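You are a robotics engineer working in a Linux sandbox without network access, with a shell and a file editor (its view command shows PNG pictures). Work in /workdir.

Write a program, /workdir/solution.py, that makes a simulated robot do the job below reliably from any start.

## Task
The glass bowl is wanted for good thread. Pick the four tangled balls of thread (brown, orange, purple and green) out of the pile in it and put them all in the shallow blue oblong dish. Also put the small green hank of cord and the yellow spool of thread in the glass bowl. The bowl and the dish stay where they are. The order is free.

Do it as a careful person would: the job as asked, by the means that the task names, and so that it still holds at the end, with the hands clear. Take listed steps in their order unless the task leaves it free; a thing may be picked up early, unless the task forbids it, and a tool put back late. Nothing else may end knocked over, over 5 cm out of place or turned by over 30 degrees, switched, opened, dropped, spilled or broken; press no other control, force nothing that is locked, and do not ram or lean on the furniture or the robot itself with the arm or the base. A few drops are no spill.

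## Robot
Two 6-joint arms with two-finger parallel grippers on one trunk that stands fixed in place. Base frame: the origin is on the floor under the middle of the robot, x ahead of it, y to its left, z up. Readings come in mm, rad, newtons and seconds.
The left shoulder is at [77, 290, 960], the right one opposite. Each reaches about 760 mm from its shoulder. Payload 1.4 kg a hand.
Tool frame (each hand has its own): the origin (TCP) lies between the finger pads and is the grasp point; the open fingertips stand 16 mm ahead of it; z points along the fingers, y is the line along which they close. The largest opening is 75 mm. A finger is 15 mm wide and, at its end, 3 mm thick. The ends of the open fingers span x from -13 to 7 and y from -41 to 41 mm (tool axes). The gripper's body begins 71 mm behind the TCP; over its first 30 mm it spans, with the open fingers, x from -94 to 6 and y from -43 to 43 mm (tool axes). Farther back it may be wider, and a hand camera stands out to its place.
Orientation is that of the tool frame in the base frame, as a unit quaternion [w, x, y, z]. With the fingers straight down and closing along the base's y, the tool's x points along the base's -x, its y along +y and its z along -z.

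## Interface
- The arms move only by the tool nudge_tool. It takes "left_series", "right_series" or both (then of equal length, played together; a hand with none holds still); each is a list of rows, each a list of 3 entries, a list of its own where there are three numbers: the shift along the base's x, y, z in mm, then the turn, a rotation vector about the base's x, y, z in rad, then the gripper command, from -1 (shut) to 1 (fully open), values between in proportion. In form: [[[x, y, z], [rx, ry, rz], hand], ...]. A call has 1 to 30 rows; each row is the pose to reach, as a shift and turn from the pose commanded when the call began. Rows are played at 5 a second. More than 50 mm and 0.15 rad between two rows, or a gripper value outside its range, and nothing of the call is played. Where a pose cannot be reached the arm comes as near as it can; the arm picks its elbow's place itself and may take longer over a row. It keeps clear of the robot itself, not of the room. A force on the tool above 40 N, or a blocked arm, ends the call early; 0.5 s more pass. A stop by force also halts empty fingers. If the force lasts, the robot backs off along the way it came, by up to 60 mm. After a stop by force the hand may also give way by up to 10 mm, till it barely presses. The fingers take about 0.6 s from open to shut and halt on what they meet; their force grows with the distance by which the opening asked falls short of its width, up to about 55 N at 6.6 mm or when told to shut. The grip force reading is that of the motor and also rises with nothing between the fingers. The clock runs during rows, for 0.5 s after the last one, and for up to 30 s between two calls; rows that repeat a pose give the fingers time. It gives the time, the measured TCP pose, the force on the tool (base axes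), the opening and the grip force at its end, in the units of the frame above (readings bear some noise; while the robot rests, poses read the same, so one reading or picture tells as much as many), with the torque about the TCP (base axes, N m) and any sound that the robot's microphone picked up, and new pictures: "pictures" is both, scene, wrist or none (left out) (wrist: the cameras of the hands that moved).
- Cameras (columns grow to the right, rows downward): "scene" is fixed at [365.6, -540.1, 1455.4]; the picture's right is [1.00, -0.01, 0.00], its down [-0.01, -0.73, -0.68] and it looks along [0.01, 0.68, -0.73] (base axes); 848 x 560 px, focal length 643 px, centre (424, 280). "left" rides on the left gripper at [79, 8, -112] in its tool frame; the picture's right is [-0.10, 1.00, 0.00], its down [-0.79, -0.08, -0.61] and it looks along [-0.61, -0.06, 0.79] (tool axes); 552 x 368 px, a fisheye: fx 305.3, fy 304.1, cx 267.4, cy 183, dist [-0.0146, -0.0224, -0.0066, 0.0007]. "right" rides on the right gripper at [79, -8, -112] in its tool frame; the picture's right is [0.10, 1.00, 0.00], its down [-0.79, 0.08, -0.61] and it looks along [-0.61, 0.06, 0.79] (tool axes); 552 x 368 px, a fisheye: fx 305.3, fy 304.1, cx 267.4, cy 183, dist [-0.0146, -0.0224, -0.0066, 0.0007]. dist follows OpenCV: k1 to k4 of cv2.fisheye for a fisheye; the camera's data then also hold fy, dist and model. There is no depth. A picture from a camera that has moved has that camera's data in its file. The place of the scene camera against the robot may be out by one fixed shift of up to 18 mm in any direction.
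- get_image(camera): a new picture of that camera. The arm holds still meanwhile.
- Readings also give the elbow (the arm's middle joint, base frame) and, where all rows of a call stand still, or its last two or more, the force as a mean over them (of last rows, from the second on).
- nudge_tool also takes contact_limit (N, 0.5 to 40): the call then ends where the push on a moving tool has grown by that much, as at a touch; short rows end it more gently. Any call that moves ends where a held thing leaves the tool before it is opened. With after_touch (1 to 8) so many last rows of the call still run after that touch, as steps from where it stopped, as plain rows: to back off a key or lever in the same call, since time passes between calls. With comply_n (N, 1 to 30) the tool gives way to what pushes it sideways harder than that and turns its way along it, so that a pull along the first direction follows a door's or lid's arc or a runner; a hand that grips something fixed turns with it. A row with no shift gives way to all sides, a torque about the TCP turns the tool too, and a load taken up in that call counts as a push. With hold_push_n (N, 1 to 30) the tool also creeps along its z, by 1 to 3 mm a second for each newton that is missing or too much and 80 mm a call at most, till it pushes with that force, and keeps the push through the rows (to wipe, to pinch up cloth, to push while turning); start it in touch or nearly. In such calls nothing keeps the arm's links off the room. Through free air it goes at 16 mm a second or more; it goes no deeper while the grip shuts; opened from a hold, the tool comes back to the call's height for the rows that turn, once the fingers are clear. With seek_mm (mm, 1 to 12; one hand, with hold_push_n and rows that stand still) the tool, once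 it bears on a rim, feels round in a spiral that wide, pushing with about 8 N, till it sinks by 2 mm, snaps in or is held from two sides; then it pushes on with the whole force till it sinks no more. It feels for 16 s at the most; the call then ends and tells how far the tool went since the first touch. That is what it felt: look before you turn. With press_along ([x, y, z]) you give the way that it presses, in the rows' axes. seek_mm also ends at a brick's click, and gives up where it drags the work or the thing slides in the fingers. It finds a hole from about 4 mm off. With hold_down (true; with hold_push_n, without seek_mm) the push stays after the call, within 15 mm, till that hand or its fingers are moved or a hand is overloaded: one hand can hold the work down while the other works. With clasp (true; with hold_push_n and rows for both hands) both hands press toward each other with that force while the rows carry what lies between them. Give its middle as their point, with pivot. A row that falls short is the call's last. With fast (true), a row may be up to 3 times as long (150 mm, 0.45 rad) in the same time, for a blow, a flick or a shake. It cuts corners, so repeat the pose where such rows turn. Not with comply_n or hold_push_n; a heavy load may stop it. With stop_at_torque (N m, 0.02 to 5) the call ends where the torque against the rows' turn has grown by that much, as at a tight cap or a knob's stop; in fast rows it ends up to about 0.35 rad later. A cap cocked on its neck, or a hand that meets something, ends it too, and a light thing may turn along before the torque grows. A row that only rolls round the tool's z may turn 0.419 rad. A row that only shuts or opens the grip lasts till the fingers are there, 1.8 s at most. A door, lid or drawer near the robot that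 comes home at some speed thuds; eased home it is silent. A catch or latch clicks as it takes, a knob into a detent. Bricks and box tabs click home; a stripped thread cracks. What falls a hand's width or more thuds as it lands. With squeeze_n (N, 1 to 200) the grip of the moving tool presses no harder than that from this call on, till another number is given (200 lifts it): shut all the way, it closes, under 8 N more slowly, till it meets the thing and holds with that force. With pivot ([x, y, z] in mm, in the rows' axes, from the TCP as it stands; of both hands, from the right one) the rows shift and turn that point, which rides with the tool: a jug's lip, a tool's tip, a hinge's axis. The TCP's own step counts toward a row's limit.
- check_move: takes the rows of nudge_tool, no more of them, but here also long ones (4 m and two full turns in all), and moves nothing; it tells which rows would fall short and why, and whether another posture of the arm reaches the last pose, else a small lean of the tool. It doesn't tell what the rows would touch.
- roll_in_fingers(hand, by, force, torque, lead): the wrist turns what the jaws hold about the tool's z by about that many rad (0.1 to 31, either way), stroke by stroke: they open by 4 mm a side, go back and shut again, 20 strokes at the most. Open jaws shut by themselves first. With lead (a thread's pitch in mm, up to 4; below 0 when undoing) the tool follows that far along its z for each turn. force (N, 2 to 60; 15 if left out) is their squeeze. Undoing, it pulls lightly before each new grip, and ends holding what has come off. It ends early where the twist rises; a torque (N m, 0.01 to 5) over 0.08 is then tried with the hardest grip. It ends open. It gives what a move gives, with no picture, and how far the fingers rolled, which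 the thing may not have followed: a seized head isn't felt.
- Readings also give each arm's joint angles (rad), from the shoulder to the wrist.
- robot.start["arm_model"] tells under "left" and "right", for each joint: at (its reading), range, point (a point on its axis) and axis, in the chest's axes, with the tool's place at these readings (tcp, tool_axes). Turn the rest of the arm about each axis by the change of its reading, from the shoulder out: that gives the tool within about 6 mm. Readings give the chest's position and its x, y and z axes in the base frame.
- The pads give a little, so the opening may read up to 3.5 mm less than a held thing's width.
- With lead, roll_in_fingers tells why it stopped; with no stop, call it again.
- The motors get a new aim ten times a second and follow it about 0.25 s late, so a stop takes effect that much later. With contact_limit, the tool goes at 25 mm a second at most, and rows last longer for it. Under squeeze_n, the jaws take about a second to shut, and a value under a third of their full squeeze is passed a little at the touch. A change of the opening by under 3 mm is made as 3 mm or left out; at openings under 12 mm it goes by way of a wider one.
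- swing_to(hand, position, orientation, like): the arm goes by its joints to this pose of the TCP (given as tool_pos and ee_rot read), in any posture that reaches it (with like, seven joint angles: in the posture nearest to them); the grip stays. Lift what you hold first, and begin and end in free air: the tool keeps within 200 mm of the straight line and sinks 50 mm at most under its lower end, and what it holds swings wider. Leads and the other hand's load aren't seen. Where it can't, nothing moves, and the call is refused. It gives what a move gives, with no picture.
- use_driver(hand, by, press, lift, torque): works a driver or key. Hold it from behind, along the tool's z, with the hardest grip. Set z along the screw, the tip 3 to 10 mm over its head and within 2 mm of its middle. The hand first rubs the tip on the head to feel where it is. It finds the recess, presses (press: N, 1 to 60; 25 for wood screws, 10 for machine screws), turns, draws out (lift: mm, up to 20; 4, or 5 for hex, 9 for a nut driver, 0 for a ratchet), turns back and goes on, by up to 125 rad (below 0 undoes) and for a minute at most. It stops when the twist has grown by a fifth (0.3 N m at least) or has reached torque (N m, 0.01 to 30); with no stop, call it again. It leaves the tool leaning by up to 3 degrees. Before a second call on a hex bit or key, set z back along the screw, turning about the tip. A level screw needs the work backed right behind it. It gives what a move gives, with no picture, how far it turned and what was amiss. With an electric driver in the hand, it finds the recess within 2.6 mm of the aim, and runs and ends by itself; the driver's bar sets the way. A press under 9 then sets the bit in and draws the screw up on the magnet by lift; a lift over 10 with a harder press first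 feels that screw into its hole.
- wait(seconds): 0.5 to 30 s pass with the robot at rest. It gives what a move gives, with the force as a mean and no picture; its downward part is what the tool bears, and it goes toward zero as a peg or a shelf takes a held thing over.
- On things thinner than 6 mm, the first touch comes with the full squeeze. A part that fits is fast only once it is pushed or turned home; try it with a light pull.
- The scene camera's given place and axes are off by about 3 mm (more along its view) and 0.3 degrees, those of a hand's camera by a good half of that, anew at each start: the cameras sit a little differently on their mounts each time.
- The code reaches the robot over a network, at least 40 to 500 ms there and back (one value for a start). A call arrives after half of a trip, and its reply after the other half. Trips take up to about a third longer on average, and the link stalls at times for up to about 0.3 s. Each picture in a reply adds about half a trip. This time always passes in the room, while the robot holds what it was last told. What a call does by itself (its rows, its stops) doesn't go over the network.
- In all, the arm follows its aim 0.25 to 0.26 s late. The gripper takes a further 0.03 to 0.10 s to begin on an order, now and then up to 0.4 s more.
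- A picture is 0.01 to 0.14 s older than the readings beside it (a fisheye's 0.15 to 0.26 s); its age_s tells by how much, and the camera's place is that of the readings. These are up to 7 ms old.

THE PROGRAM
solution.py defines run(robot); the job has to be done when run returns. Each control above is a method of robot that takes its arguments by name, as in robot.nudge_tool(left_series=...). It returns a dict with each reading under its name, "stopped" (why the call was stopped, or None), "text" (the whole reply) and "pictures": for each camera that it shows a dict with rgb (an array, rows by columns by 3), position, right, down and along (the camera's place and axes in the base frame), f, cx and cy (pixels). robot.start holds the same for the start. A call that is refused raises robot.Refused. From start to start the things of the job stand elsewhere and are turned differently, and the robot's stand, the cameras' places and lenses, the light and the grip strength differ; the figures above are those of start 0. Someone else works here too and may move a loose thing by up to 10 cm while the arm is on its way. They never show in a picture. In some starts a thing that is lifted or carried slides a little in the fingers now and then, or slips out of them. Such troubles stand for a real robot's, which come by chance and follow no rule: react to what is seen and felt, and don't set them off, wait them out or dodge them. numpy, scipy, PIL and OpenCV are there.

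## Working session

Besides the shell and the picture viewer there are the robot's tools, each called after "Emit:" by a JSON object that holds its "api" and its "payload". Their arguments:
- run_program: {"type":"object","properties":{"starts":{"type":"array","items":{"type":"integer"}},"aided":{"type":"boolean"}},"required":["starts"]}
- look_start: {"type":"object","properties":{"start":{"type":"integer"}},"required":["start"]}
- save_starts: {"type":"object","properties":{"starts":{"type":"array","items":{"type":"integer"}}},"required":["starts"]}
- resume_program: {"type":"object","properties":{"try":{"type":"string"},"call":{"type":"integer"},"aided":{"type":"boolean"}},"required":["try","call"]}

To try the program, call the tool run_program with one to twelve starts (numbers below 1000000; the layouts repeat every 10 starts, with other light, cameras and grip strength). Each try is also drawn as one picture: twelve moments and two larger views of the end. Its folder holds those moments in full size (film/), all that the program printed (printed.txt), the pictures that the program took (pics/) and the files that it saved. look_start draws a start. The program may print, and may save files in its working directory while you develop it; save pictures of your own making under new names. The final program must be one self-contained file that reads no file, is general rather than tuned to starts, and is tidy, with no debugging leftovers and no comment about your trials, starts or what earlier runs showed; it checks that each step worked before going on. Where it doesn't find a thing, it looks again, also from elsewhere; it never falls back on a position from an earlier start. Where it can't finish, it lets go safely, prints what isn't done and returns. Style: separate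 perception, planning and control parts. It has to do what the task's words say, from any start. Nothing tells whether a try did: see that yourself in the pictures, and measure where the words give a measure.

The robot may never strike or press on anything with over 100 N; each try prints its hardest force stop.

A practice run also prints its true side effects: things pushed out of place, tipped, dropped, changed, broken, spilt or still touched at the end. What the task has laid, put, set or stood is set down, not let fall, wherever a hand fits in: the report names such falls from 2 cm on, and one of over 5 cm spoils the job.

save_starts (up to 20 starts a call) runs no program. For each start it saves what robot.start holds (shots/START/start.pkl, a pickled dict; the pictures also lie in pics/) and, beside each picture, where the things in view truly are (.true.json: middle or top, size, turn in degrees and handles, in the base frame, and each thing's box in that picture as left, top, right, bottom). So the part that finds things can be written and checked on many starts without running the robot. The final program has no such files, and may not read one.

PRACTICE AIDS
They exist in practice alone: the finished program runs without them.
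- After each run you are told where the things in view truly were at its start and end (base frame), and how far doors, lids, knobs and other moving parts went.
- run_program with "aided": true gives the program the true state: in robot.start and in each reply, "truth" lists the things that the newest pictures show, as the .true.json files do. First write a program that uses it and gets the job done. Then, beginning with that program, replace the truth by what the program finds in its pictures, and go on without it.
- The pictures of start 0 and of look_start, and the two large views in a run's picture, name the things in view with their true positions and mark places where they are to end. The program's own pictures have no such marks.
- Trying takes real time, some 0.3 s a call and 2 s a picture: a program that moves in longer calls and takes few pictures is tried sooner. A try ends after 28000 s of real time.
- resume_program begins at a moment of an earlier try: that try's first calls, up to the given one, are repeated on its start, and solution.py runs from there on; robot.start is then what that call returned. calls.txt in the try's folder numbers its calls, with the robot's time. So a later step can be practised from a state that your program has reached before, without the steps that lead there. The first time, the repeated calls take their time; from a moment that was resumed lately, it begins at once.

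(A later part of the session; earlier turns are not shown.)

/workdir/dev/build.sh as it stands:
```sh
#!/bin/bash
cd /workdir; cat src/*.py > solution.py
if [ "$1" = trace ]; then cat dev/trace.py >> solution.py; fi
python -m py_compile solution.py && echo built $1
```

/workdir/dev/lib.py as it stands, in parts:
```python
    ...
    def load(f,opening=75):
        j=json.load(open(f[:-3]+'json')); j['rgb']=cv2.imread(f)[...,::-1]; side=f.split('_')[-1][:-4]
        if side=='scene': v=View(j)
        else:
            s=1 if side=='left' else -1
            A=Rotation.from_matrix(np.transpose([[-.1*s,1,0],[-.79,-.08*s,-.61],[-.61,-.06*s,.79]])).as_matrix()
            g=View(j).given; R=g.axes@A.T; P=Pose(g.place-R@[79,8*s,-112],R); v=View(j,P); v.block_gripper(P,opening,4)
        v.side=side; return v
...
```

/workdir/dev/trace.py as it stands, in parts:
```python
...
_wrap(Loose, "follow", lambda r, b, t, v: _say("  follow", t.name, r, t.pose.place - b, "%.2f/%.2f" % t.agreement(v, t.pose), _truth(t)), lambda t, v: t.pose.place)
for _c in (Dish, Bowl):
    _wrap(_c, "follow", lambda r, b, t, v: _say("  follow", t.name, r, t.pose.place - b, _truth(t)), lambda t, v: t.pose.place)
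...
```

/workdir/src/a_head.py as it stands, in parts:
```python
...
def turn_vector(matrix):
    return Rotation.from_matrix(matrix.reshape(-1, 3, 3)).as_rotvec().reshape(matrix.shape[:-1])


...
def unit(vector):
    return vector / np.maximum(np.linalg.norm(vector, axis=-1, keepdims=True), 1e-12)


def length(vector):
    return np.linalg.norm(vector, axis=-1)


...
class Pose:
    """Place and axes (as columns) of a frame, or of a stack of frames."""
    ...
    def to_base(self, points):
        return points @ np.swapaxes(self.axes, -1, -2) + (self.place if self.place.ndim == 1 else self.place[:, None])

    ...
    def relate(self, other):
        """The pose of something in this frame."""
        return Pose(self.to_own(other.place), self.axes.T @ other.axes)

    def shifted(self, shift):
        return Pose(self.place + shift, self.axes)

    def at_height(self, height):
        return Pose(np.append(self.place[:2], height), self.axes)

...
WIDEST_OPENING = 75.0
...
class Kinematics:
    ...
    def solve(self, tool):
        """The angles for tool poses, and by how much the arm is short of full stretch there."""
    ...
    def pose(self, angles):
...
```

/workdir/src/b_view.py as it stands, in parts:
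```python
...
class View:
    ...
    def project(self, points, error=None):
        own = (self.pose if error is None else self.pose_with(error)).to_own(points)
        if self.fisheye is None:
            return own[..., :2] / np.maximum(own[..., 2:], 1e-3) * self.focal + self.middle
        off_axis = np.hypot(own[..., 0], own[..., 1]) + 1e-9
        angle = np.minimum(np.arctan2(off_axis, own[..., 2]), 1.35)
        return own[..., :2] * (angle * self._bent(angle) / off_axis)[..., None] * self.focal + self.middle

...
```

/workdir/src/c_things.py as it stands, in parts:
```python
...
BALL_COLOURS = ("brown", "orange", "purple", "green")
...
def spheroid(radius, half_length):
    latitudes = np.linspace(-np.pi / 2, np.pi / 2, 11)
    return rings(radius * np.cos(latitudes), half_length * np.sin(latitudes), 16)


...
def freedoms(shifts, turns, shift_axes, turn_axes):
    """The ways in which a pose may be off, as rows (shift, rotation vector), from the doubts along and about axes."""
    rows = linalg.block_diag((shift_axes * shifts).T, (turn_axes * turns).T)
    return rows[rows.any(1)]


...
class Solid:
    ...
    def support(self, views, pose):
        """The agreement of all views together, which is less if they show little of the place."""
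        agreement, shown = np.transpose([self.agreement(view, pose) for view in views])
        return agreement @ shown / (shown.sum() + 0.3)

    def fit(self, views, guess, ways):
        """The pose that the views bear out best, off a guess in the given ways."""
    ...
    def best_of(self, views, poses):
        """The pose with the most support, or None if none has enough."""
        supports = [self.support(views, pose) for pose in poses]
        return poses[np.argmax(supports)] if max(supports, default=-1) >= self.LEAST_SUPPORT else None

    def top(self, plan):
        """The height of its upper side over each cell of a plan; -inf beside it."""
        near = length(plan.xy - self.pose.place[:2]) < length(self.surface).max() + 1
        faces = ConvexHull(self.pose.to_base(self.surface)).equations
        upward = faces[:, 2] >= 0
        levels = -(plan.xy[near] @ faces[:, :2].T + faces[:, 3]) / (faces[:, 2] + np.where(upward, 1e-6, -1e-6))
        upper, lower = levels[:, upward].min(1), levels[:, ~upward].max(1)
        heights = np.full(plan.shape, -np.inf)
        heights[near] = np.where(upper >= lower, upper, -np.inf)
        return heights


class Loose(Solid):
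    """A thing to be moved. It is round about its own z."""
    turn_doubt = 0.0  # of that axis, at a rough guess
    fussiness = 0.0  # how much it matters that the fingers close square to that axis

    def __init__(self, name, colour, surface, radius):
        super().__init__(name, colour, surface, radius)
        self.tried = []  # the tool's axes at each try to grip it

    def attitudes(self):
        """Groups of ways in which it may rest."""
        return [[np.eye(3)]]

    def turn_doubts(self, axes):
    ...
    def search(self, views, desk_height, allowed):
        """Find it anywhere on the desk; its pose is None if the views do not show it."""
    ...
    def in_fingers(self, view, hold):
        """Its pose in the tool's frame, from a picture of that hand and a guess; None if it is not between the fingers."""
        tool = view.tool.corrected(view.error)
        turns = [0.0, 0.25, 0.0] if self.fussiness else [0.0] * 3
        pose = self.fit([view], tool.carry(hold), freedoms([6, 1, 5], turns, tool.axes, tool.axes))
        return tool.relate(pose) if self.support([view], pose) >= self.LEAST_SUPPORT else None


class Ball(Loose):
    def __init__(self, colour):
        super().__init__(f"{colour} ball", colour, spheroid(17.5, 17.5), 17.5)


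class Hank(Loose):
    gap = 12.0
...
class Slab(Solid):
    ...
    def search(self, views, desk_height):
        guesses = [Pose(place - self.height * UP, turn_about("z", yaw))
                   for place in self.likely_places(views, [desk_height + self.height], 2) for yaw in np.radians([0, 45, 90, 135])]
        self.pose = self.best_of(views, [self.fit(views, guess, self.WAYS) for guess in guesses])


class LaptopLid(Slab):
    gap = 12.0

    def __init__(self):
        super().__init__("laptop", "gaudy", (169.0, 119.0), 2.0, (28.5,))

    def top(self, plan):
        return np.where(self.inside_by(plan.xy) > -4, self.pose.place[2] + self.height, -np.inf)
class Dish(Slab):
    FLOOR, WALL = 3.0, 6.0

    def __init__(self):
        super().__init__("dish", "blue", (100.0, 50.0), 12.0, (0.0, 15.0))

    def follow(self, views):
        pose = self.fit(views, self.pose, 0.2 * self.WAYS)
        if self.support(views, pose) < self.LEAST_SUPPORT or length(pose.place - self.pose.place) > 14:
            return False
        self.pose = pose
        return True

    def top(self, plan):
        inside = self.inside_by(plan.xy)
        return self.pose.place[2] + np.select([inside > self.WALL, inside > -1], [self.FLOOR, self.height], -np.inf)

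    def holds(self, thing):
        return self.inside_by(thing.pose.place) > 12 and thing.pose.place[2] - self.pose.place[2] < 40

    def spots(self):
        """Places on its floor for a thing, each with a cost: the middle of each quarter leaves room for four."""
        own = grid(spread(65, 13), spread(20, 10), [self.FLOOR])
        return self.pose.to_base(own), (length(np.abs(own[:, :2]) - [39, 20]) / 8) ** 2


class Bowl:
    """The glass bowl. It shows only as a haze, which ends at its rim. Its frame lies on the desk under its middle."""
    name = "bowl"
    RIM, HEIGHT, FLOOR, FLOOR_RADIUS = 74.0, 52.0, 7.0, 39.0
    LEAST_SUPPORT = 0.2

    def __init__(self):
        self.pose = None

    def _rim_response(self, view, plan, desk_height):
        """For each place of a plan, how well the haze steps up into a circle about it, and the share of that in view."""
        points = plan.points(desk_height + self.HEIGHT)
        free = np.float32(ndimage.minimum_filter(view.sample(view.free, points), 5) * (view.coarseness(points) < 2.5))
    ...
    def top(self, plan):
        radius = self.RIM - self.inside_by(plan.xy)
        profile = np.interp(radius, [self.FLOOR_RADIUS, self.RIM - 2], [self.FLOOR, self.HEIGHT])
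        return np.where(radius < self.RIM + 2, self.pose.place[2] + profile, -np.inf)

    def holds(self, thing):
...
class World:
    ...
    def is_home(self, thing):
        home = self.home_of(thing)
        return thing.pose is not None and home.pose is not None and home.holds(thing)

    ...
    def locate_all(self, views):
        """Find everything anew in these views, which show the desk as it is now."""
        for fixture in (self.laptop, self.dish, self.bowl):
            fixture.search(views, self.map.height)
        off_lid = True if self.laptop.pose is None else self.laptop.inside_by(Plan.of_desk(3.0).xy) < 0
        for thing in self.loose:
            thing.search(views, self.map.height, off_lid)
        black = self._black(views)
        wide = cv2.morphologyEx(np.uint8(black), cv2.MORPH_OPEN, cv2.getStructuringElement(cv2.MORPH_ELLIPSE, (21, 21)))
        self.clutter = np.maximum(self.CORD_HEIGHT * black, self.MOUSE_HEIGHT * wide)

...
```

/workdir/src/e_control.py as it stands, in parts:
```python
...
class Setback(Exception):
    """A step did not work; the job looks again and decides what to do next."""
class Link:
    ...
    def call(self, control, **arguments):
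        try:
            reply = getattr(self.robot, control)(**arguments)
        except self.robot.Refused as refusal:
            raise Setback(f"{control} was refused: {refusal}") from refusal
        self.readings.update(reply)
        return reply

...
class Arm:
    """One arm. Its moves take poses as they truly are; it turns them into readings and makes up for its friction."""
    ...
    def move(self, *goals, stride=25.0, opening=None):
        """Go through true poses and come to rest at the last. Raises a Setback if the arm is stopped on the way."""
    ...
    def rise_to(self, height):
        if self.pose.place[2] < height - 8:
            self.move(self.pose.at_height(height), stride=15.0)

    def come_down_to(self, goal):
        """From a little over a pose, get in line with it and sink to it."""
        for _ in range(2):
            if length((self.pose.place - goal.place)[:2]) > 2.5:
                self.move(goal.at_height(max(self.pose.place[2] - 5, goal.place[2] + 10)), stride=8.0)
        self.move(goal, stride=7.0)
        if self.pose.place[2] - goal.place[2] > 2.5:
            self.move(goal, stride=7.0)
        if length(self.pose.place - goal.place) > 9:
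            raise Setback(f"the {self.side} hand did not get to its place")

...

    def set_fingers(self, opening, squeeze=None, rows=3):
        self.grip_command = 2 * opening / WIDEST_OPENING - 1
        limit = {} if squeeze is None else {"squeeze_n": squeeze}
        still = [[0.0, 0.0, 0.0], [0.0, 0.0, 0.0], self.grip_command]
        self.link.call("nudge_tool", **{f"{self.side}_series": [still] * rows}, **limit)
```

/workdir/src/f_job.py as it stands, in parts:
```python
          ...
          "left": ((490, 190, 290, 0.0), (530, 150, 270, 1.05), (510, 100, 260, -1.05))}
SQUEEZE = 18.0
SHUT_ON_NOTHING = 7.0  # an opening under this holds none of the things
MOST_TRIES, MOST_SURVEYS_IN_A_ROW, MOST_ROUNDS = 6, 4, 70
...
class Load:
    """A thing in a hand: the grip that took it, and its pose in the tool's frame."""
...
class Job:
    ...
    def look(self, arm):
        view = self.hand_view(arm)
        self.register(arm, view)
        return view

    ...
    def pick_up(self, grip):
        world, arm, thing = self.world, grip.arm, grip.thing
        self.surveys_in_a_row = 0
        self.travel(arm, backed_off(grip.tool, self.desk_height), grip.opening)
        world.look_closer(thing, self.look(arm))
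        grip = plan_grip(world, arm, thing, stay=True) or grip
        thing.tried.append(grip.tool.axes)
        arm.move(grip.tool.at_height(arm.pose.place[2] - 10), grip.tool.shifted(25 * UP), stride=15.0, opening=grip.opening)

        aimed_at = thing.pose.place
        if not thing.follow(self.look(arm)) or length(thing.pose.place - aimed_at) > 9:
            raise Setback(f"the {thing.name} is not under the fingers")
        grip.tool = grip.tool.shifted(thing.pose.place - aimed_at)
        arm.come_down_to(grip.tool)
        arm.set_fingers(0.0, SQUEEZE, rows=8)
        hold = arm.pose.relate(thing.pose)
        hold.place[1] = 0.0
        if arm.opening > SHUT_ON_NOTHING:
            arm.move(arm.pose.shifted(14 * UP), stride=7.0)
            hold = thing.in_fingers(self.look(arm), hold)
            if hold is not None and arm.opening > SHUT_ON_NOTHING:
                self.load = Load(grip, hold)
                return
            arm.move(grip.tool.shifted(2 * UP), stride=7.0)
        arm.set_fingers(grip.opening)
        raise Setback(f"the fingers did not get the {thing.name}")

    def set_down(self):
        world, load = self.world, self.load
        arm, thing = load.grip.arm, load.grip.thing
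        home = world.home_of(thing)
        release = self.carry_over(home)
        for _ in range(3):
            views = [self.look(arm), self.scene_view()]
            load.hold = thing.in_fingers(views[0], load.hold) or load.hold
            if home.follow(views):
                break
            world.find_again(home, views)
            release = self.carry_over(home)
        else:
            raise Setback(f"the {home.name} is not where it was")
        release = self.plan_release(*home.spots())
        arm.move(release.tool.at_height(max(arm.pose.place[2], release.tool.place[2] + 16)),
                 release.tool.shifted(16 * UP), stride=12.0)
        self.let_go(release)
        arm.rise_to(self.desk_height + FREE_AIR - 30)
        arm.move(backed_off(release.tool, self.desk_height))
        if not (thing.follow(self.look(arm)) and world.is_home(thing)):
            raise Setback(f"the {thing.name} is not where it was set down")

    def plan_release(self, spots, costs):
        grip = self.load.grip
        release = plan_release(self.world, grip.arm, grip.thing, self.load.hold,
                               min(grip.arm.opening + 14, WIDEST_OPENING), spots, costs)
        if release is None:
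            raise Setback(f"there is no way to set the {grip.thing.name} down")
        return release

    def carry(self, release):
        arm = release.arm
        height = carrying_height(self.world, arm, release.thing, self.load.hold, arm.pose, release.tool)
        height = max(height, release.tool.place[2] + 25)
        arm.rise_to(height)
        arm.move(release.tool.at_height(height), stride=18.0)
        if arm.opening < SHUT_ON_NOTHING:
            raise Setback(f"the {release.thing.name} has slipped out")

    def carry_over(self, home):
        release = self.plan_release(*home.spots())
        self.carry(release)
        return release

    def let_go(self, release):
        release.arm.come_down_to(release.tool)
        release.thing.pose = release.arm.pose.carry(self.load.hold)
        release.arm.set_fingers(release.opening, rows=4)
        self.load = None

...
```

```bash
cd /workdir; awk '$1+0>1095 || f{f=1; print}' runs/006_start2/trace.txt | grep -v "register True" | cut -c1-175 | tail -n 85; head -c 900 runs/006_start2/calls.txt; nproc; cat dev/t18.py
```

```text
1125.1 #477     brown ball (array([493.9,  43.3, 772.2]), '', '0.37', 'err[1.5 2.1 5.3]')
1125.1 #477     orange ball (array([ 437.9, -107.7,  766.8]), '', '0.46', 'err[-0.5  1.2  0.9]')
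1125.1 #477     purple ball (array([ 473.9, -185.8,  768.1]), '', '0.67', 'err[1.5 1.1 2.2]')
1125.1 #477     green ball (array([ 437.4, -179.4,  768.4]), '', '0.69', 'err[0.  0.4 2.5]')
1125.1 #477     hank (array([522.4, 169.8, 754.6]), array([-0.9,  0.4,  0.3]), '0.55', 'err[ 1.1 -1.4 -0.4]')
1125.1 #477     spool (array([443.5, 174. , 770.2]), array([0., 0., 1.]), '0.63', 'err[ 1.2  0.8 -1.7]')
1140.9 #480   follow hank True [-0.4  0.4  0. ] 0.87/0.92 err[ 0.6 -1.  -0.4]
1140.9 #480 GRIP hank left cost 14.5 op 50 at [518.9 176.7 762.6] tilt 23 slope 0 roll -25 lee 96 in tool [-3. -3. 10.]
1145.1 #481   move left z44 miss [0.3 0.1 0.8] turn 0.1 F [-0.5 -0.2  3.2] op 49.9
1145.1 #482   follow hank True [0.3 1.6 0. ] 0.73/0.92 err[ 1.   0.6 -0.4]
1146.7 #483   move left z41 miss [ 0.  -0.2 -0.8] turn 0.3 F [-0.9 -0.2  1.5] op 49.9
1148.6 #484   move left z19 miss [-1.   1.  -0.3] turn 0.1 F [-1.9 -0.7  2.8] op 49.9
1152.6 #485   fingers 0.0 -> 23.7 force 15.1 shift [ 2.5 -1.  -0.3]
1154.2 #486   move left z32 miss [-4.9  1.7 -7.4] turn 1.1 F [ 1.  -0.3 -2.3] op 23.7
1154.2 #487   hold hank [-2.1  0.   9.1] -> (array([-2.5,  0. , 10.5]), 'turn', array([0. , 4.6, 0. ]), '0.50/0.65')
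1154.2 #487 release hank left cost 5.0 op 38 at [530.8  48.3 776.1] tilt 23 slope -6 roll 47 lee 44
1156.8 #488   move left z95 miss [-0.1 -0.4 -1.5] turn 0.2 F [ 1.9 -0.1 -1.5] op 23.7
1161.5 #491   hold hank [-2.5  0.  10.5] -> (array([-3.6, -0. , 10.8]), 'turn', array([-0. ,  1.9, -0. ]), '0.64/0.52')
1161.5 #491   follow bowl True [3.  0.3 0. ] err[  2.7   0.8 -26. ]
1161.5 #491 release hank left cost 4.3 op 38 at [530.6  54.  774. ] tilt 30 slope 0 roll 47 lee 50
1165.0 #492   move left z46 miss [ 1.8 -1.   3.6] turn 0.4 F [-0.2  0.7  1.7] op 23.7
1166.8 #493   move left z30 miss [-1.   1.2 -0.8] turn 0.2 F [-1.4 -0.4  1.3] op 23.7
1168.3 #494   fingers 37.7 -> 37.8 force 0.0 shift [-0.2  0.3 -1.4]
1170.7 #495   move left z90 miss [-3.6  0.5 -7.7] turn 0.9 F [ 0.3  0.4 -1.2] op 37.8
1172.4 #497   follow hank True [-10.6  -0.4   0. ] 0.66/0.64 err[-7.4 -1.5  3.7]
1177.0 #499   follow spool True [-1.5 -2.5  0. ] 0.67/0.54 err[-0.4 -1.7 -1.7]
1177.0 #499 GRIP spool left cost 1.5 op 55 at [441.1 169.  782. ] tilt 15 slope 0 roll 76 lee 104 in tool [-5.6 -0.  10.7]
1180.0 #500   move left z63 miss [-1.4 -0.5  2.5] turn 0.3 F [-0.8  0.5  1.7] op 54.7
1180.0 #501   follow spool True [1.  0.8 0. ] 0.59/0.62 err[ 0.6 -0.9 -1.7]
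1182.1 #502   move left z38 miss [-4.5  1.  -0.9] turn 0.8 F [-5.6  0.9  1.5] op 54.7
1186.3 #503   fingers 0.0 -> 26.2 force 17.3 shift [ 2.5  0.1 -0.2]
1187.8 #504   move left z51 miss [-3.   1.2 -2.1] turn 0.8 F [ 0.  -0.2 -2.2] op 26.2
1187.8 #505   hold spool [-5.   0.   9.7] -> (array([-6.4,  0.2,  9.5]), 'turn', array([ 0., -4., -0.]), '0.75/0.47')
1187.8 #505 release spool left cost 18.1 op 40 at [538.5  31.4 791.3] tilt 23 slope 0 roll 110 lee 22
1190.2 #506   move left z109 miss [ 0.8  0.4 -0.2] turn 0.1 F [ 0.7 -1.4 -2. ] op 26.2
1193.3 #509   hold spool [-6.4  0.2  9.5] -> (array([-6.2,  0.4, 10.2]), 'turn', array([0. , 0.6, 0. ]), '0.68/0.47')
1193.3 #509   follow bowl True [-0.5 -1.2  0. ] err[  2.2  -0.4 -26. ]
1193.3 #509 release spool left cost 13.6 op 40 at [538.1  30.7 792.1] tilt 23 slope 0 roll 110 lee 21
1196.0 #510   move left z64 miss [ 1.  -0.4  1.5] turn 0.4 F [ 0.5 -0.2  0.8] op 26.2
1197.8 #511   move left z48 miss [-0.5  0.2 -0. ] turn 0.3 F [0.  1.  1.8] op 26.2
1199.4 #512   fingers 40.2 -> 40.3 force 0.1 shift [ 0.   0.2 -0.1]
1201.1 #513   move left z90 miss [-2.1 -0.3 -5.4] turn 0.6 F [ 0.6 -0.2 -1.3] op 40.3
1202.7 #515   follow spool True [-1.  -5.3  0. ] 0.96/0.51 err[ 0.8 -1.7  1.3]
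1220.3 #522   move left z147 miss [ -1.2   0.9 -10.5] turn 0.8 F [-1.6  2.2 -0.3] op 74.9
1238.1 #530 survey: desk 743.9 marks 185 views 7 cpu 9.1 off [-2.6  0.2  1.9]
1238.1 #530     bowl (array([518.5,  49.1, 743.9]), '', '', 'err[ -0.8  -0.  -26. ]')
1238.1 #530     dish (array([ 469.7, -142.6,  743.9]), '', '0.71', 'err[ 2.3 -3.7 -8. ]')
1238.1 #530     laptop (array([729.7, -75.1, 743.9]), '', '0.83', 'err[ 6.4 -0.3 -8. ]')
1238.1 #530     brown ball (array([494.5,  42.9, 769.9]), '', '0.57', 'err[3.2 1.8 3. ]')
1238.1 #530     orange ball (array([ 438.2, -107.7,  766.4]), '', '0.64', 'err[-0.1  1.2  0.5]')
1238.1 #530     purple ball (array([ 472.8, -186.1,  770.5]), '', '0.72', 'err[0.4 0.7 4.6]')
1238.1 #530     green ball (array([ 438. , -180.1,  767.2]), '', '0.78', 'err[ 0.6 -0.3  1.3]')
1238.1 #530     hank (array([535.2,  55.2, 759.8]), array([ 0.6,  0.8, -0.2]), '0.67', 'err[ 1.9 -3.9 -2.1]')
1238.1 #530     spool (array([536.8,  29.7, 776.2]), array([0., 0., 1.]), '0.73', 'err[ 1.5  0.5 -2.7]')
1277.8 #544   move right z149 miss [  0.2   0.3 -10. ] turn 1.0 F [ 2.9  1.7 -1.4] op 74.9
1277.8 #545 survey: desk 743.9 marks 185 views 7 cpu 8.4 off [-2.6  0.2  1.9]
1277.8 #545     bowl (array([518.5,  49.3, 743.9]), '', '', 'err[ -0.9   0.1 -26. ]')
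1277.8 #545     dish (array([ 468.6, -142. ,  743.9]), '', '0.74', 'err[ 1.3 -3.2 -8. ]')
1277.8 #545     laptop (array([727.6, -75.2, 743.9]), '', '0.85', 'err[ 4.3 -0.4 -8. ]')
1277.8 #545     brown ball (array([494.1,  43.2, 771.9]), '', '0.55', 'err[2.7 2.  5. ]')
1277.8 #545     orange ball (array([ 438.2, -107.7,  766.7]), '', '0.71', 'err[-0.1  1.2  0.8]')
1277.8 #545     purple ball (array([ 473.6, -186.7,  767.8]), '', '0.72', 'err[1.2 0.1 1.9]')
1277.8 #545     green ball (array([ 437.9, -180.5,  766.7]), '', '0.84', 'err[ 0.6 -0.7  0.8]')
1277.8 #545     hank (array([534.8,  55.8, 760.3]), array([ 0.7,  0.7, -0.1]), '0.77', 'err[ 1.4 -3.3 -1.6]')
1277.8 #545     spool (array([536.6,  29.8, 777.6]), array([0., 0., 1.]), '0.67', 'err[ 1.3  0.6 -1.3]')
1318.5 #560 survey: desk 743.9 marks 185 views 7 cpu 8.0 off [-2.6  0.2  1.9]
1318.5 #560     bowl (array([519.2,  49.2, 743.9]), '', '', 'err[ -0.1   0.  -26. ]')
1318.5 #560     dish (array([ 467.9, -142.5,  743.9]), '', '0.71', 'err[ 0.6 -3.7 -8. ]')
1318.5 #560     laptop (array([726.4, -75.3, 743.9]), '', '0.87', 'err[ 3.  -0.5 -8. ]')
1318.5 #560     brown ball (array([493.8,  43.3, 771.7]), '', '0.46', 'err[2.4 2.1 4.8]')
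1318.5 #560     orange ball (array([ 437.4, -108.2,  767.1]), '', '0.61', 'err[-1.   0.6  1.2]')
1318.5 #560     purple ball (array([ 473.1, -186.4,  769.3]), '', '0.70', 'err[0.8 0.4 3.4]')
1318.5 #560     green ball (array([ 437.4, -180.2,  767.4]), '', '0.80', 'err[ 0.1 -0.3  1.5]')
1318.5 #560     hank (array([535. ,  56.3, 760.6]), array([ 0.7,  0.7, -0.2]), '0.66', 'err[ 1.7 -2.8 -1.3]')
1318.5 #560     spool (array([536.8,  29.6, 776.5]), array([0., 0., 1.]), '0.67', 'err[ 1.4  0.5 -2.4]')
1356.8 #575 survey: desk 743.9 marks 185 views 7 cpu 7.6 off [-2.6  0.2  1.9]
1356.8 #575     bowl (array([518.3,  48.6, 743.9]), '', '', 'err[ -1.   -0.6 -26. ]')
1356.8 #575     dish (array([ 468.6, -142. ,  743.9]), '', '0.72', 'err[ 1.3 -3.1 -8. ]')
1356.8 #575     laptop (array([731.5, -77.6, 743.9]), '', '0.74', 'err[ 8.2 -2.8 -8. ]')
1356.8 #575     brown ball (array([494. ,  42.8, 770.9]), '', '0.55', 'err[2.6 1.7 4. ]')
1356.8 #575     orange ball (array([ 438.3, -107.9,  767.1]), '', '0.58', 'err[-0.1  1.   1.2]')
1356.8 #575     purple ball (array([ 474.2, -186. ,  768. ]), '', '0.70', 'err[1.8 0.8 2.1]')
1356.8 #575     green ball (array([ 437.1, -180.4,  767. ]), '', '0.79', 'err[-0.2 -0.6  1.1]')
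1356.8 #575     hank (array([534.9,  55.8, 760.6]), array([ 0.6,  0.7, -0.2]), '0.63', 'err[ 1.6 -3.3 -1.3]')
1356.8 #575     spool (array([536.5,  29.7, 776.2]), array([0., 0., 1.]), '0.73', 'err[ 1.2  0.5 -2.8]')
1 2.4 s nudge_tool
2 5.1 s nudge_tool
3 5.2 s get_image
4 8.4 s nudge_tool
5 8.4 s get_image
6 11.8 s nudge_tool
7 11.8 s get_image
8 16.8 s nudge_tool
9 16.9 s get_image
10 20.3 s nudge_tool
11 23.6 s nudge_tool
12 23.6 s get_image
13 27.4 s nudge_tool
14 27.5 s get_image
15 32.5 s nudge_tool
16 32.5 s get_image
17 46.8 s nudge_tool
18 46.9 s get_image
19 50.1 s nudge_tool
20 50.1 s get_image
21 52.4 s nudge_tool
22 58.0 s nudge_tool
23 59.7 s nudge_tool
24 59.8 s get_image
25 61.3 s nudge_tool
26 62.8 s nudge_tool
27 64.8 s nudge_tool
28 68.7 s nudge_tool
29 68.8 s get_image
30 72.0 s nudge_tool
31 72.0 s get_image
32 75.3 s nudge_tool
33 75.4 s get_image
34 80.4 s nudge_tool
35 80.4 s get_image
36 83.7 s nudge_tool
37 87.0 s nudge_tool
38 87.1 s get_image
39 91.0 s nudge_tool
40 91.0 s get_image
41 96.1 s nudge_tool
42 96.1 s get_image
43 107.3 s nudge_tool
44 111.1 s nudge_tool
45 112
exec(open('/workdir/dev/lib.py').read())
Ws=pickle.load(open('dev/worlds.pkl','rb'))
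st=pickle.load(open('shots/0/start.pkl','rb'))
class R: start=st
L=Link(R); arms=[Arm(L,s) for s in SIDES]
def d(s):
    if s is None: return 'none'
    a,_=s.arm.kinematics.solve(s.tool); rel=s.tool.to_own(s.thing.pose.place)
    return '%s %5.1f op%2.0f tilt%2.0f slope%3.0f roll%4.0f lee%3.0f'%(s.arm.side[0],s.cost,s.opening,np.degrees(np.arccos(-s.tool.axes[2,2])),np.degrees(np.arcsin(s.tool.axes[2,1])),np.degrees(a[5]),s.arm.leeway(s.tool))
for i in map(int,sys.argv[1:]):
    W=World(); W.__dict__.update(Ws[i]); W.map=type('M',(),{'height':Ws[i]['h']})()
    W.balls=[Ball(b.colour) for b in W.balls]; old=W.loose; W.hank,W.spool=Hank(),Spool(); W.loose=W.balls+[W.hank,W.spool]
    for a,b in zip(W.loose,old): a.pose=b.pose
    print('layout',i,W.bowl.pose.place)
    for n in range(6):
        todo=[b for b in W.balls if not W.is_home(b)]
        if n==0: todo=todo[:1]
        if not todo: todo=[t for t in (W.hank,W.spool) if not W.is_home(t)][:1]
        t0=time.time(); g=cheapest([plan_grip(W,a,t) for a in arms for t in todo]); t1=time.time()
        hold=g.tool.relate(g.thing.pose); hold.place[1]=0
        r=plan_release(W,g.arm,g.thing,hold,g.opening-5,*W.home_of(g.thing).spots())
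        g.thing.pose=r.tool.carry(hold)
        print('  %-6s'%g.thing.name[:6],d(g),hold.place,'|',d(r),W.home_of(g.thing).pose.to_own(g.thing.pose.place),'%.1f %.1f'%(t1-t0,time.time()-t1))
```

```bash
cd /workdir; cat dev/t13.py; cat > dev/t20.py <<'E'
exec(open('/workdir/dev/lib.py').read())
from multiprocessing import Pool
C=pickle.load(open('dev/cache.pkl','rb'))
print(type(C),len(C),[type(x) for x in C[0]])
E
python dev/t20.py; nproc; free -g
```

```text
exec(open('/workdir/dev/lib.py').read())
C=pickle.load(open('dev/cache.pkl','rb')); ims=[]; Ws=[]
for M,V,T in C:
    W=World(); W.map=M; t0=time.time(); W.locate_all(V[:7]); dt=time.time()-t0
    things={b.colour:b for b in W.balls}; things.update({'cord hank':W.hank,'thread spool':W.spool,'washing tablet dish':W.dish,'laptop':W.laptop,'glass bowl':W.bowl})
    off=np.median([t.pose.place-T[k]['centre'] for k,t in things.items() if t.pose is not None],0); off[2]=M.height-742
    print('%.1fs'%dt,end=' ')
    for k,t in things.items():
        if t.pose is None: print(k,'NONE',end=' ');continue
        e=t.pose.place-T[k]['centre']-off
        print(t.name[:3],'%.2f'%t.support(V[:7],t.pose) if k!='glass bowl' else '',e.round().astype(int) if t in W.loose else e[:2].round().astype(int),t.pose.axes[:,2] if t in(W.hank,W.spool) else '',end='')
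    print()
    H=W.heights()-M.height; ims.append(cv2.applyColorMap(np.uint8(np.clip(np.sqrt(H/75)*255,0,255)),cv2.COLORMAP_VIRIDIS)[20:280,60:520])
    for v in V: v.colours={}
    W.map=type('M',(),{})(); Ws.append({k:getattr(W,k) for k in W.__dict__ if k!='map'}|{'h':M.height})
pickle.dump(Ws,open('dev/worlds.pkl','wb'))
ims.append(ims[0]*0)
cv2.imwrite('dev/w.png',np.vstack([np.hstack(ims[i:i+3]) for i in (0,3,6,9)]))
<class 'list'> 11 [<class '__main__.DeskMap'>, <class 'list'>, <class 'dict'>]
2
               total        used        free      shared  buff/cache   available
Mem:               3           0           3           0           0           3
Swap:              0           0           0
```

```bash
cd /workdir; cat > dev/t20.py <<'E'
exec(open('/workdir/dev/lib.py').read())
C=pickle.load(open('dev/cache.pkl','rb'))
Ws=pickle.load(open('dev/worlds.pkl','rb'))
for rad in (17.5,18.5,19.5,16.5):
  E=[]
  for (M,V,T),W in zip(C,Ws):
    off=np.append(W['bowl'].pose.place[:2]-T['glass bowl']['centre'][:2],M.height-742)
    e=[]
    for b0 in W['balls']:
        b=Ball(b0.colour); b.surface=spheroid(rad,rad)
        p=b.fit(V[:7],b0.pose,freedoms([20,20,20],[0,0,0],np.eye(3),np.eye(3)))
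        e.append(np.append(p.place-off-T[b.colour]['centre'],b.support(V[:7],p)*10))
    E.append(e)
    for v in V: v.colours={}
  E=np.array(E); print(rad,'mean',E.mean(0).tolist().__repr__()[:0],E.mean(0).ravel(),'sd',E.std(0).ravel())
E
time python dev/t20.py
```

```text
17.5 mean  [-0.7  2.   2.4  6.  -0.8  0.6  3.7  7.   4.   1.5 -0.2  4.8  0.3 -0.2  2.9  7.2] sd [0.8 0.8 0.7 0.7 0.3 0.8 0.8 0.9 0.7 0.9 0.5 0.8 0.6 0.7 0.3 0.7]
18.5 mean  [-0.9  2.   1.3  5.3 -0.1  1.   2.6  6.8  3.1  0.9  0.2  4.2  0.7 -0.7  1.9  6.4] sd [0.9 0.8 0.9 0.8 0.3 0.8 0.7 1.  0.7 0.9 0.5 0.8 0.7 0.8 0.3 0.9]
19.5 mean  [-1.1  1.6 -0.3  4.7  0.5  1.6  1.3  6.4  2.2  0.2  0.8  3.4  1.3 -1.5  1.   5.6] sd [1.3 1.  1.3 0.8 0.3 0.9 0.6 1.  0.7 0.9 0.8 0.8 0.8 0.8 0.4 0.9]
16.5 mean  [-0.4  1.9  3.3  6.6 -1.5  0.   4.7  7.2  4.8  2.  -0.4  5.3 -0.1  0.3  3.8  7.8] sd [0.8 0.9 0.8 0.7 0.4 0.8 1.1 0.9 0.8 0.9 0.6 0.9 0.6 0.9 0.3 0.6]
real	0m32.970s
user	0m30.563s
sys	0m2.257s
```

```bash
cd /workdir; cat > dev/t21.py <<'E'
exec(open('/workdir/dev/lib.py').read())
C=pickle.load(open('dev/cache.pkl','rb'))
Ws=pickle.load(open('dev/worlds.pkl','rb'))
rows=[]
for i in (0,4):
  (M,V,T),W=C[i],Ws[i]
  off=np.append(W['bowl'].pose.place[:2]-T['glass bowl']['centre'][:2],M.height-742)
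  ims=[]
  for v in V[:7]:
    c=np.array(T['glass bowl']['centre'])+off+[0,0,8]; p=v.project(c); r=int(58*v.focal[0]/length(c-v.pose.place))
    S=230/(2*r); A=np.array([[S,0,115-S*p[0]],[0,S,115-S*p[1]]])
    im=cv2.warpAffine(v.rgb,A,(230,230),flags=cv2.INTER_CUBIC)
    for col in BALL_COLOURS:
        q=v.project(np.array(T[col]['centre'])+off+spheroid(17.5,17.5)); q=q@A[:,:2].T+A[:,2]
        cv2.polylines(im,[cv2.convexHull(q.astype(np.int32))],True,(0,255,255),1)
    ims.append(im)
  rows.append(np.hstack(ims[:6]))
cv2.imwrite('dev/w.png',np.vstack(rows)[...,::-1])
E
python dev/t21.py
```

```text
(no output)
```

View /workdir/dev/w.png

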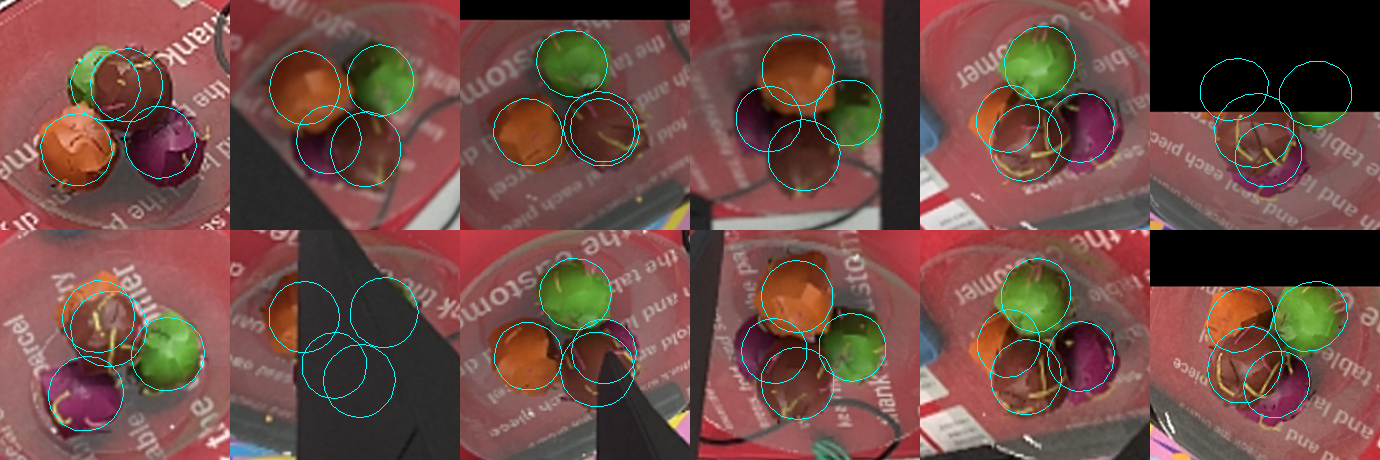

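```bash
cd /workdir; python - <<'E'
import re
def sub(f,a,b,n=1):
    s=open(f).read(); assert s.count(a)>=1,(f,a); open(f,'w').write(s.replace(a,b) if n==0 else s.replace(a,b,n))
T='src/c_things.py'
sub(T,'''    fussiness = 0.0  # how much it matters that the fingers close square to that axis
''','''    fussiness = 0.0  # how much it matters that the fingers close square to that axis
    squeeze = 15.0  # newtons
''')
sub(T,'''class Ball(Loose):
    def __init__(self, colour):
        super().__init__(f"{colour} ball", colour, spheroid(17.5, 17.5), 17.5)
''','''class Ball(Loose):
    squeeze = 8.0

    def __init__(self, colour):
        super().__init__(f"{colour} ball", colour, spheroid(18.5, 18.5), 17.5)
''')
sub(T,'FLOOR, WALL = 3.0, 6.0','FLOOR, WALL = 4.0, 6.0')
sub(T,'''    RIM, HEIGHT, FLOOR, FLOOR_RADIUS = 74.0, 52.0, 7.0, 39.0
''','''    RIM, HEIGHT, FLOOR = 74.0, 52.0, 7.0
    INSIDE = ((38.0, 46.0, 54.0, 64.0, 71.0), (FLOOR, 11.0, 18.0, 32.0, HEIGHT))  # radii and heights
''')
sub(T,'''        profile = np.interp(radius, [self.FLOOR_RADIUS, self.RIM - 2], [self.FLOOR, self.HEIGHT])
        return np.where(radius < self.RIM + 2, self.pose.place[2] + profile, -np.inf)
''','''        return np.where(radius < self.RIM + 2, self.pose.place[2] + np.interp(radius, *self.INSIDE), -np.inf)
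''')
sub(T,'''        for fixture in (self.laptop, self.dish, self.bowl):
            fixture.search(views, self.map.height)
''','''        for slab in (self.laptop, self.dish):
            if slab.pose is None or not slab.follow(views):
                slab.search(views, self.map.height)
        self.bowl.search(views, self.map.height)
''')
sub(T,'''    def follow(self, views):
        pose = self.fit(views, self.pose, 0.2 * self.WAYS)
        if self.support(views, pose) < self.LEAST_SUPPORT or length(pose.place - self.pose.place) > 14:
            return False
        self.pose = pose
        return True

    def top(self, plan):
        inside''','''    def top(self, plan):
        inside''')
sub(T,'''        self.pose = self.best_of(views, [self.fit(views, guess, self.WAYS) for guess in guesses])
''','''        self.pose = self.best_of(views, [self.fit(views, guess, self.WAYS) for guess in guesses])

    def follow(self, views):
        """Update its pose. Tells whether the views show it about where it was."""
        pose = self.fit(views, self.pose, 0.2 * self.WAYS)
        if self.support(views, pose) < self.LEAST_SUPPORT or length(pose.place - self.pose.place) > 14:
            return False
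        self.pose = pose
        return True
''')
C='src/e_control.py'
sub(C,'''        if self.pose.place[2] < height - 8:
            self.move(self.pose.at_height(height), stride=15.0)
''','''        for _ in range(2):
            if self.pose.place[2] < height - 8:
                self.move(self.pose.at_height(height), stride=15.0)
''')
s=open(C).read(); s=s[:s.index('    def set_fingers')]+'''    def set_fingers(self, opening, squeeze=None):
        """Open or shut the fingers. The lead is taken out of the command first, or the hand would creep meanwhile."""
        angles = self.kinematics.solve(self.reading)[0]
        origin, here = self.kinematics.pose(angles + self.lead), self.kinematics.pose(angles)
        at_rest = [(here.place - origin.place).tolist(), turn_vector(here.axes @ origin.axes.T).tolist()]
        before, self.grip_command, self.lead = self.grip_command, 2 * opening / WIDEST_OPENING - 1, np.zeros(6)
        rows = [at_rest + [before]] + 3 * [at_rest + [self.grip_command]]
        self.link.call("nudge_tool", **{f"{self.side}_series": rows}, **({} if squeeze is None else {"squeeze_n": squeeze}))
'''
open(C,'w').write(s)
J='src/f_job.py'
sub(J,'SQUEEZE = 18.0\n','')
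a=open(J).read(); i=a.index('        aimed_at = thing.pose.place'); j=a.index('    def set_down')
a=a[:i]+'''        aimed_at = thing.pose.place
        if not thing.follow(self.look(arm)) or length(thing.pose.place - aimed_at) > 11:
            raise Setback(f"the {thing.name} is not under the fingers")
        shift, across = thing.pose.place - aimed_at, unit(grip.tool.axes[:, 1] * [1, 1, 0])
        shift = (shift + across * (across @ shift)) / 2  # one picture tells more across its view than along it
        thing.pose.place = aimed_at + shift
        grip.tool = grip.tool.shifted(shift)
        arm.come_down_to(grip.tool)
        arm.set_fingers(0.0, thing.squeeze)
        if arm.opening < SHUT_ON_NOTHING:
            arm.set_fingers(grip.opening)
            raise Setback(f"the fingers did not get the {thing.name}")
        hold = arm.pose.relate(thing.pose)
        self.load = Load(grip, Pose(hold.place * [1, 0, 1], hold.axes))

'''+a[j:]
open(J,'w').write(a)
sub(J,'''        if not (thing.follow(self.look(arm)) and world.is_home(thing)):
            raise Setback(f"the {thing.name} is not where it was set down")
''','''        view = self.look(arm)
        if thing.follow(view) and world.is_home(thing):
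            return
        if thing.in_fingers(view, load.hold):
            arm.set_fingers(0.0, thing.squeeze)
            self.load = load
        raise Setback(f"the {thing.name} is not where it was set down")
''')
sub(J,'''        grip = self.load.grip
        release = plan_release(self.world, grip.arm, grip.thing, self.load.hold,
                               min(grip.arm.opening + 14, WIDEST_OPENING), spots, costs)
''','''        grip, hold = self.load.grip, self.load.hold
        width = max(grip.arm.opening, np.ptp(hold.to_base(grip.thing.surface)[:, 1]))
        opening = min(width + 13 + 6 * self.load.setbacks, WIDEST_OPENING)
        release = plan_release(self.world, grip.arm, grip.thing, hold, opening, spots, costs)
''')
sub(J,'release.arm.set_fingers(release.opening, rows=4)','release.arm.set_fingers(release.opening)')
sub(J,'''        arm.rise_to(height)
        arm.move(release.tool.at_height(height), stride=18.0)
        if arm.opening < SHUT_ON_NOTHING:
            raise Setback(f"the {release.thing.name} has slipped out")
''','''        arm.rise_to(height)
        self.check_hold()
        arm.move(release.tool.at_height(height), stride=18.0)
        self.check_hold()

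    def check_hold(self):
        if self.load.grip.arm.opening < SHUT_ON_NOTHING:
            raise Setback(f"the {self.load.grip.thing.name} has slipped out")
''')
sub(J,'''        release.arm.come_down_to(release.tool)
''','''        release.arm.come_down_to(release.tool)
        self.check_hold()
''')
sub('dev/trace.py','for _c in (Dish, Bowl):','for _c in (Slab, Bowl):')
open('dev/trace.py','a').write('''_JL = open("joints.txt", "w")
_play0 = Arm._play
def _play(self, path):
    b = self.kinematics.solve(self.reading)[0]; l = self.lead.copy(); n = _play0(self, path)
    import json
    print(json.dumps([self.side, "move", b.tolist(), l.tolist(), path[:n].round(5).tolist(), self.kinematics.solve(self.reading)[0].tolist(), self.lead.tolist()]), file=_JL, flush=True)
    return n
Arm._play = _play
_sf0 = Arm.set_fingers
def _sf(self, *a):
    b = self.kinematics.solve(self.reading)[0]; l = self.lead.copy(); _sf0(self, *a)
    import json
    print(json.dumps([self.side, "fingers", b.tolist(), l.tolist(), [], self.kinematics.solve(self.reading)[0].tolist(), self.lead.tolist()]), file=_JL, flush=True)
Arm.set_fingers = _sf
''')
E
dev/build.sh trace; time python dev/t18.py 0 1
```

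```text
built trace
layout 0 [520.1  52.9 741.7]
  brown  l   4.8 op65 tilt23 slope -6 roll -12 lee 58 [-3.  0.  4.] | l   5.8 op60 tilt38 slope  0 roll  21 lee 54 [ 39.  -20.   23.5] 1.7 0.2
  orange l   6.9 op55 tilt16 slope  6 roll -59 lee 34 [-3.  0.  4.] | l   7.0 op50 tilt38 slope  0 roll  24 lee 80 [39.  20.  23.4] 3.4 0.2
  green  l   5.6 op47 tilt23 slope  0 roll  -2 lee 90 [-3.  0.  1.] | l   7.9 op42 tilt38 slope  0 roll  19 lee 24 [-39.   20.   23.5] 2.3 0.2
  purple r   7.0 op47 tilt38 slope  0 roll  -6 lee 42 [-3.  0.  4.] | r   4.4 op42 tilt 8 slope  0 roll -25 lee 76 [-39.  -20.   23.4] 1.1 0.2
  hank   l  22.1 op75 tilt32 slope-12 roll 107 lee 18 [-3.  0. 10.] | l   4.4 op70 tilt23 slope  0 roll   8 lee 51 [16.6 -6.9 20.9] 0.5 0.2
  spool  l   0.9 op55 tilt 8 slope  0 roll -65 lee111 [-4.3  0.  10.9] | l   5.7 op50 tilt 8 slope  0 roll 102 lee 43 [-21.2   8.8  35.5] 1.0 0.1
layout 1 [518.6  55.9 738.7]
  brown  l   4.9 op65 tilt23 slope -6 roll -12 lee 60 [-3.  0.  4.] | l   5.1 op60 tilt38 slope  0 roll  31 lee 47 [ 39.  -20.   23.5] 1.2 0.2
  orange l   6.7 op55 tilt16 slope  6 roll -59 lee 37 [-3.  0.  4.] | l   6.6 op50 tilt38 slope  0 roll  29 lee 20 [-39.   20.   23.4] 3.5 0.2
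  green  l   5.3 op47 tilt15 slope  0 roll   8 lee 60 [-3.  0.  4.] | l   7.7 op42 tilt38 slope  0 roll  33 lee 83 [52.  20.  23.4] 2.3 0.2
  purple r   6.9 op55 tilt38 slope  0 roll  -7 lee 44 [-3.  0.  7.] | r   4.1 op50 tilt 8 slope  0 roll -25 lee 78 [-39.  -20.   23.4] 1.1 0.2
  hank   l  16.0 op65 tilt23 slope  0 roll  16 lee 55 [-3.  0. 10.] | l   3.6 op60 tilt15 slope  0 roll  28 lee 51 [-18.    0.   22.8] 0.6 0.2
  spool  l   0.9 op55 tilt 8 slope  0 roll  62 lee105 [-4.3  0.  10.9] | l   6.4 op50 tilt 8 slope  0 roll-108 lee 23 [21.2  8.8 35.5] 1.1 0.2
real	0m23.156s
user	0m25.434s
sys	0m1.422s
```

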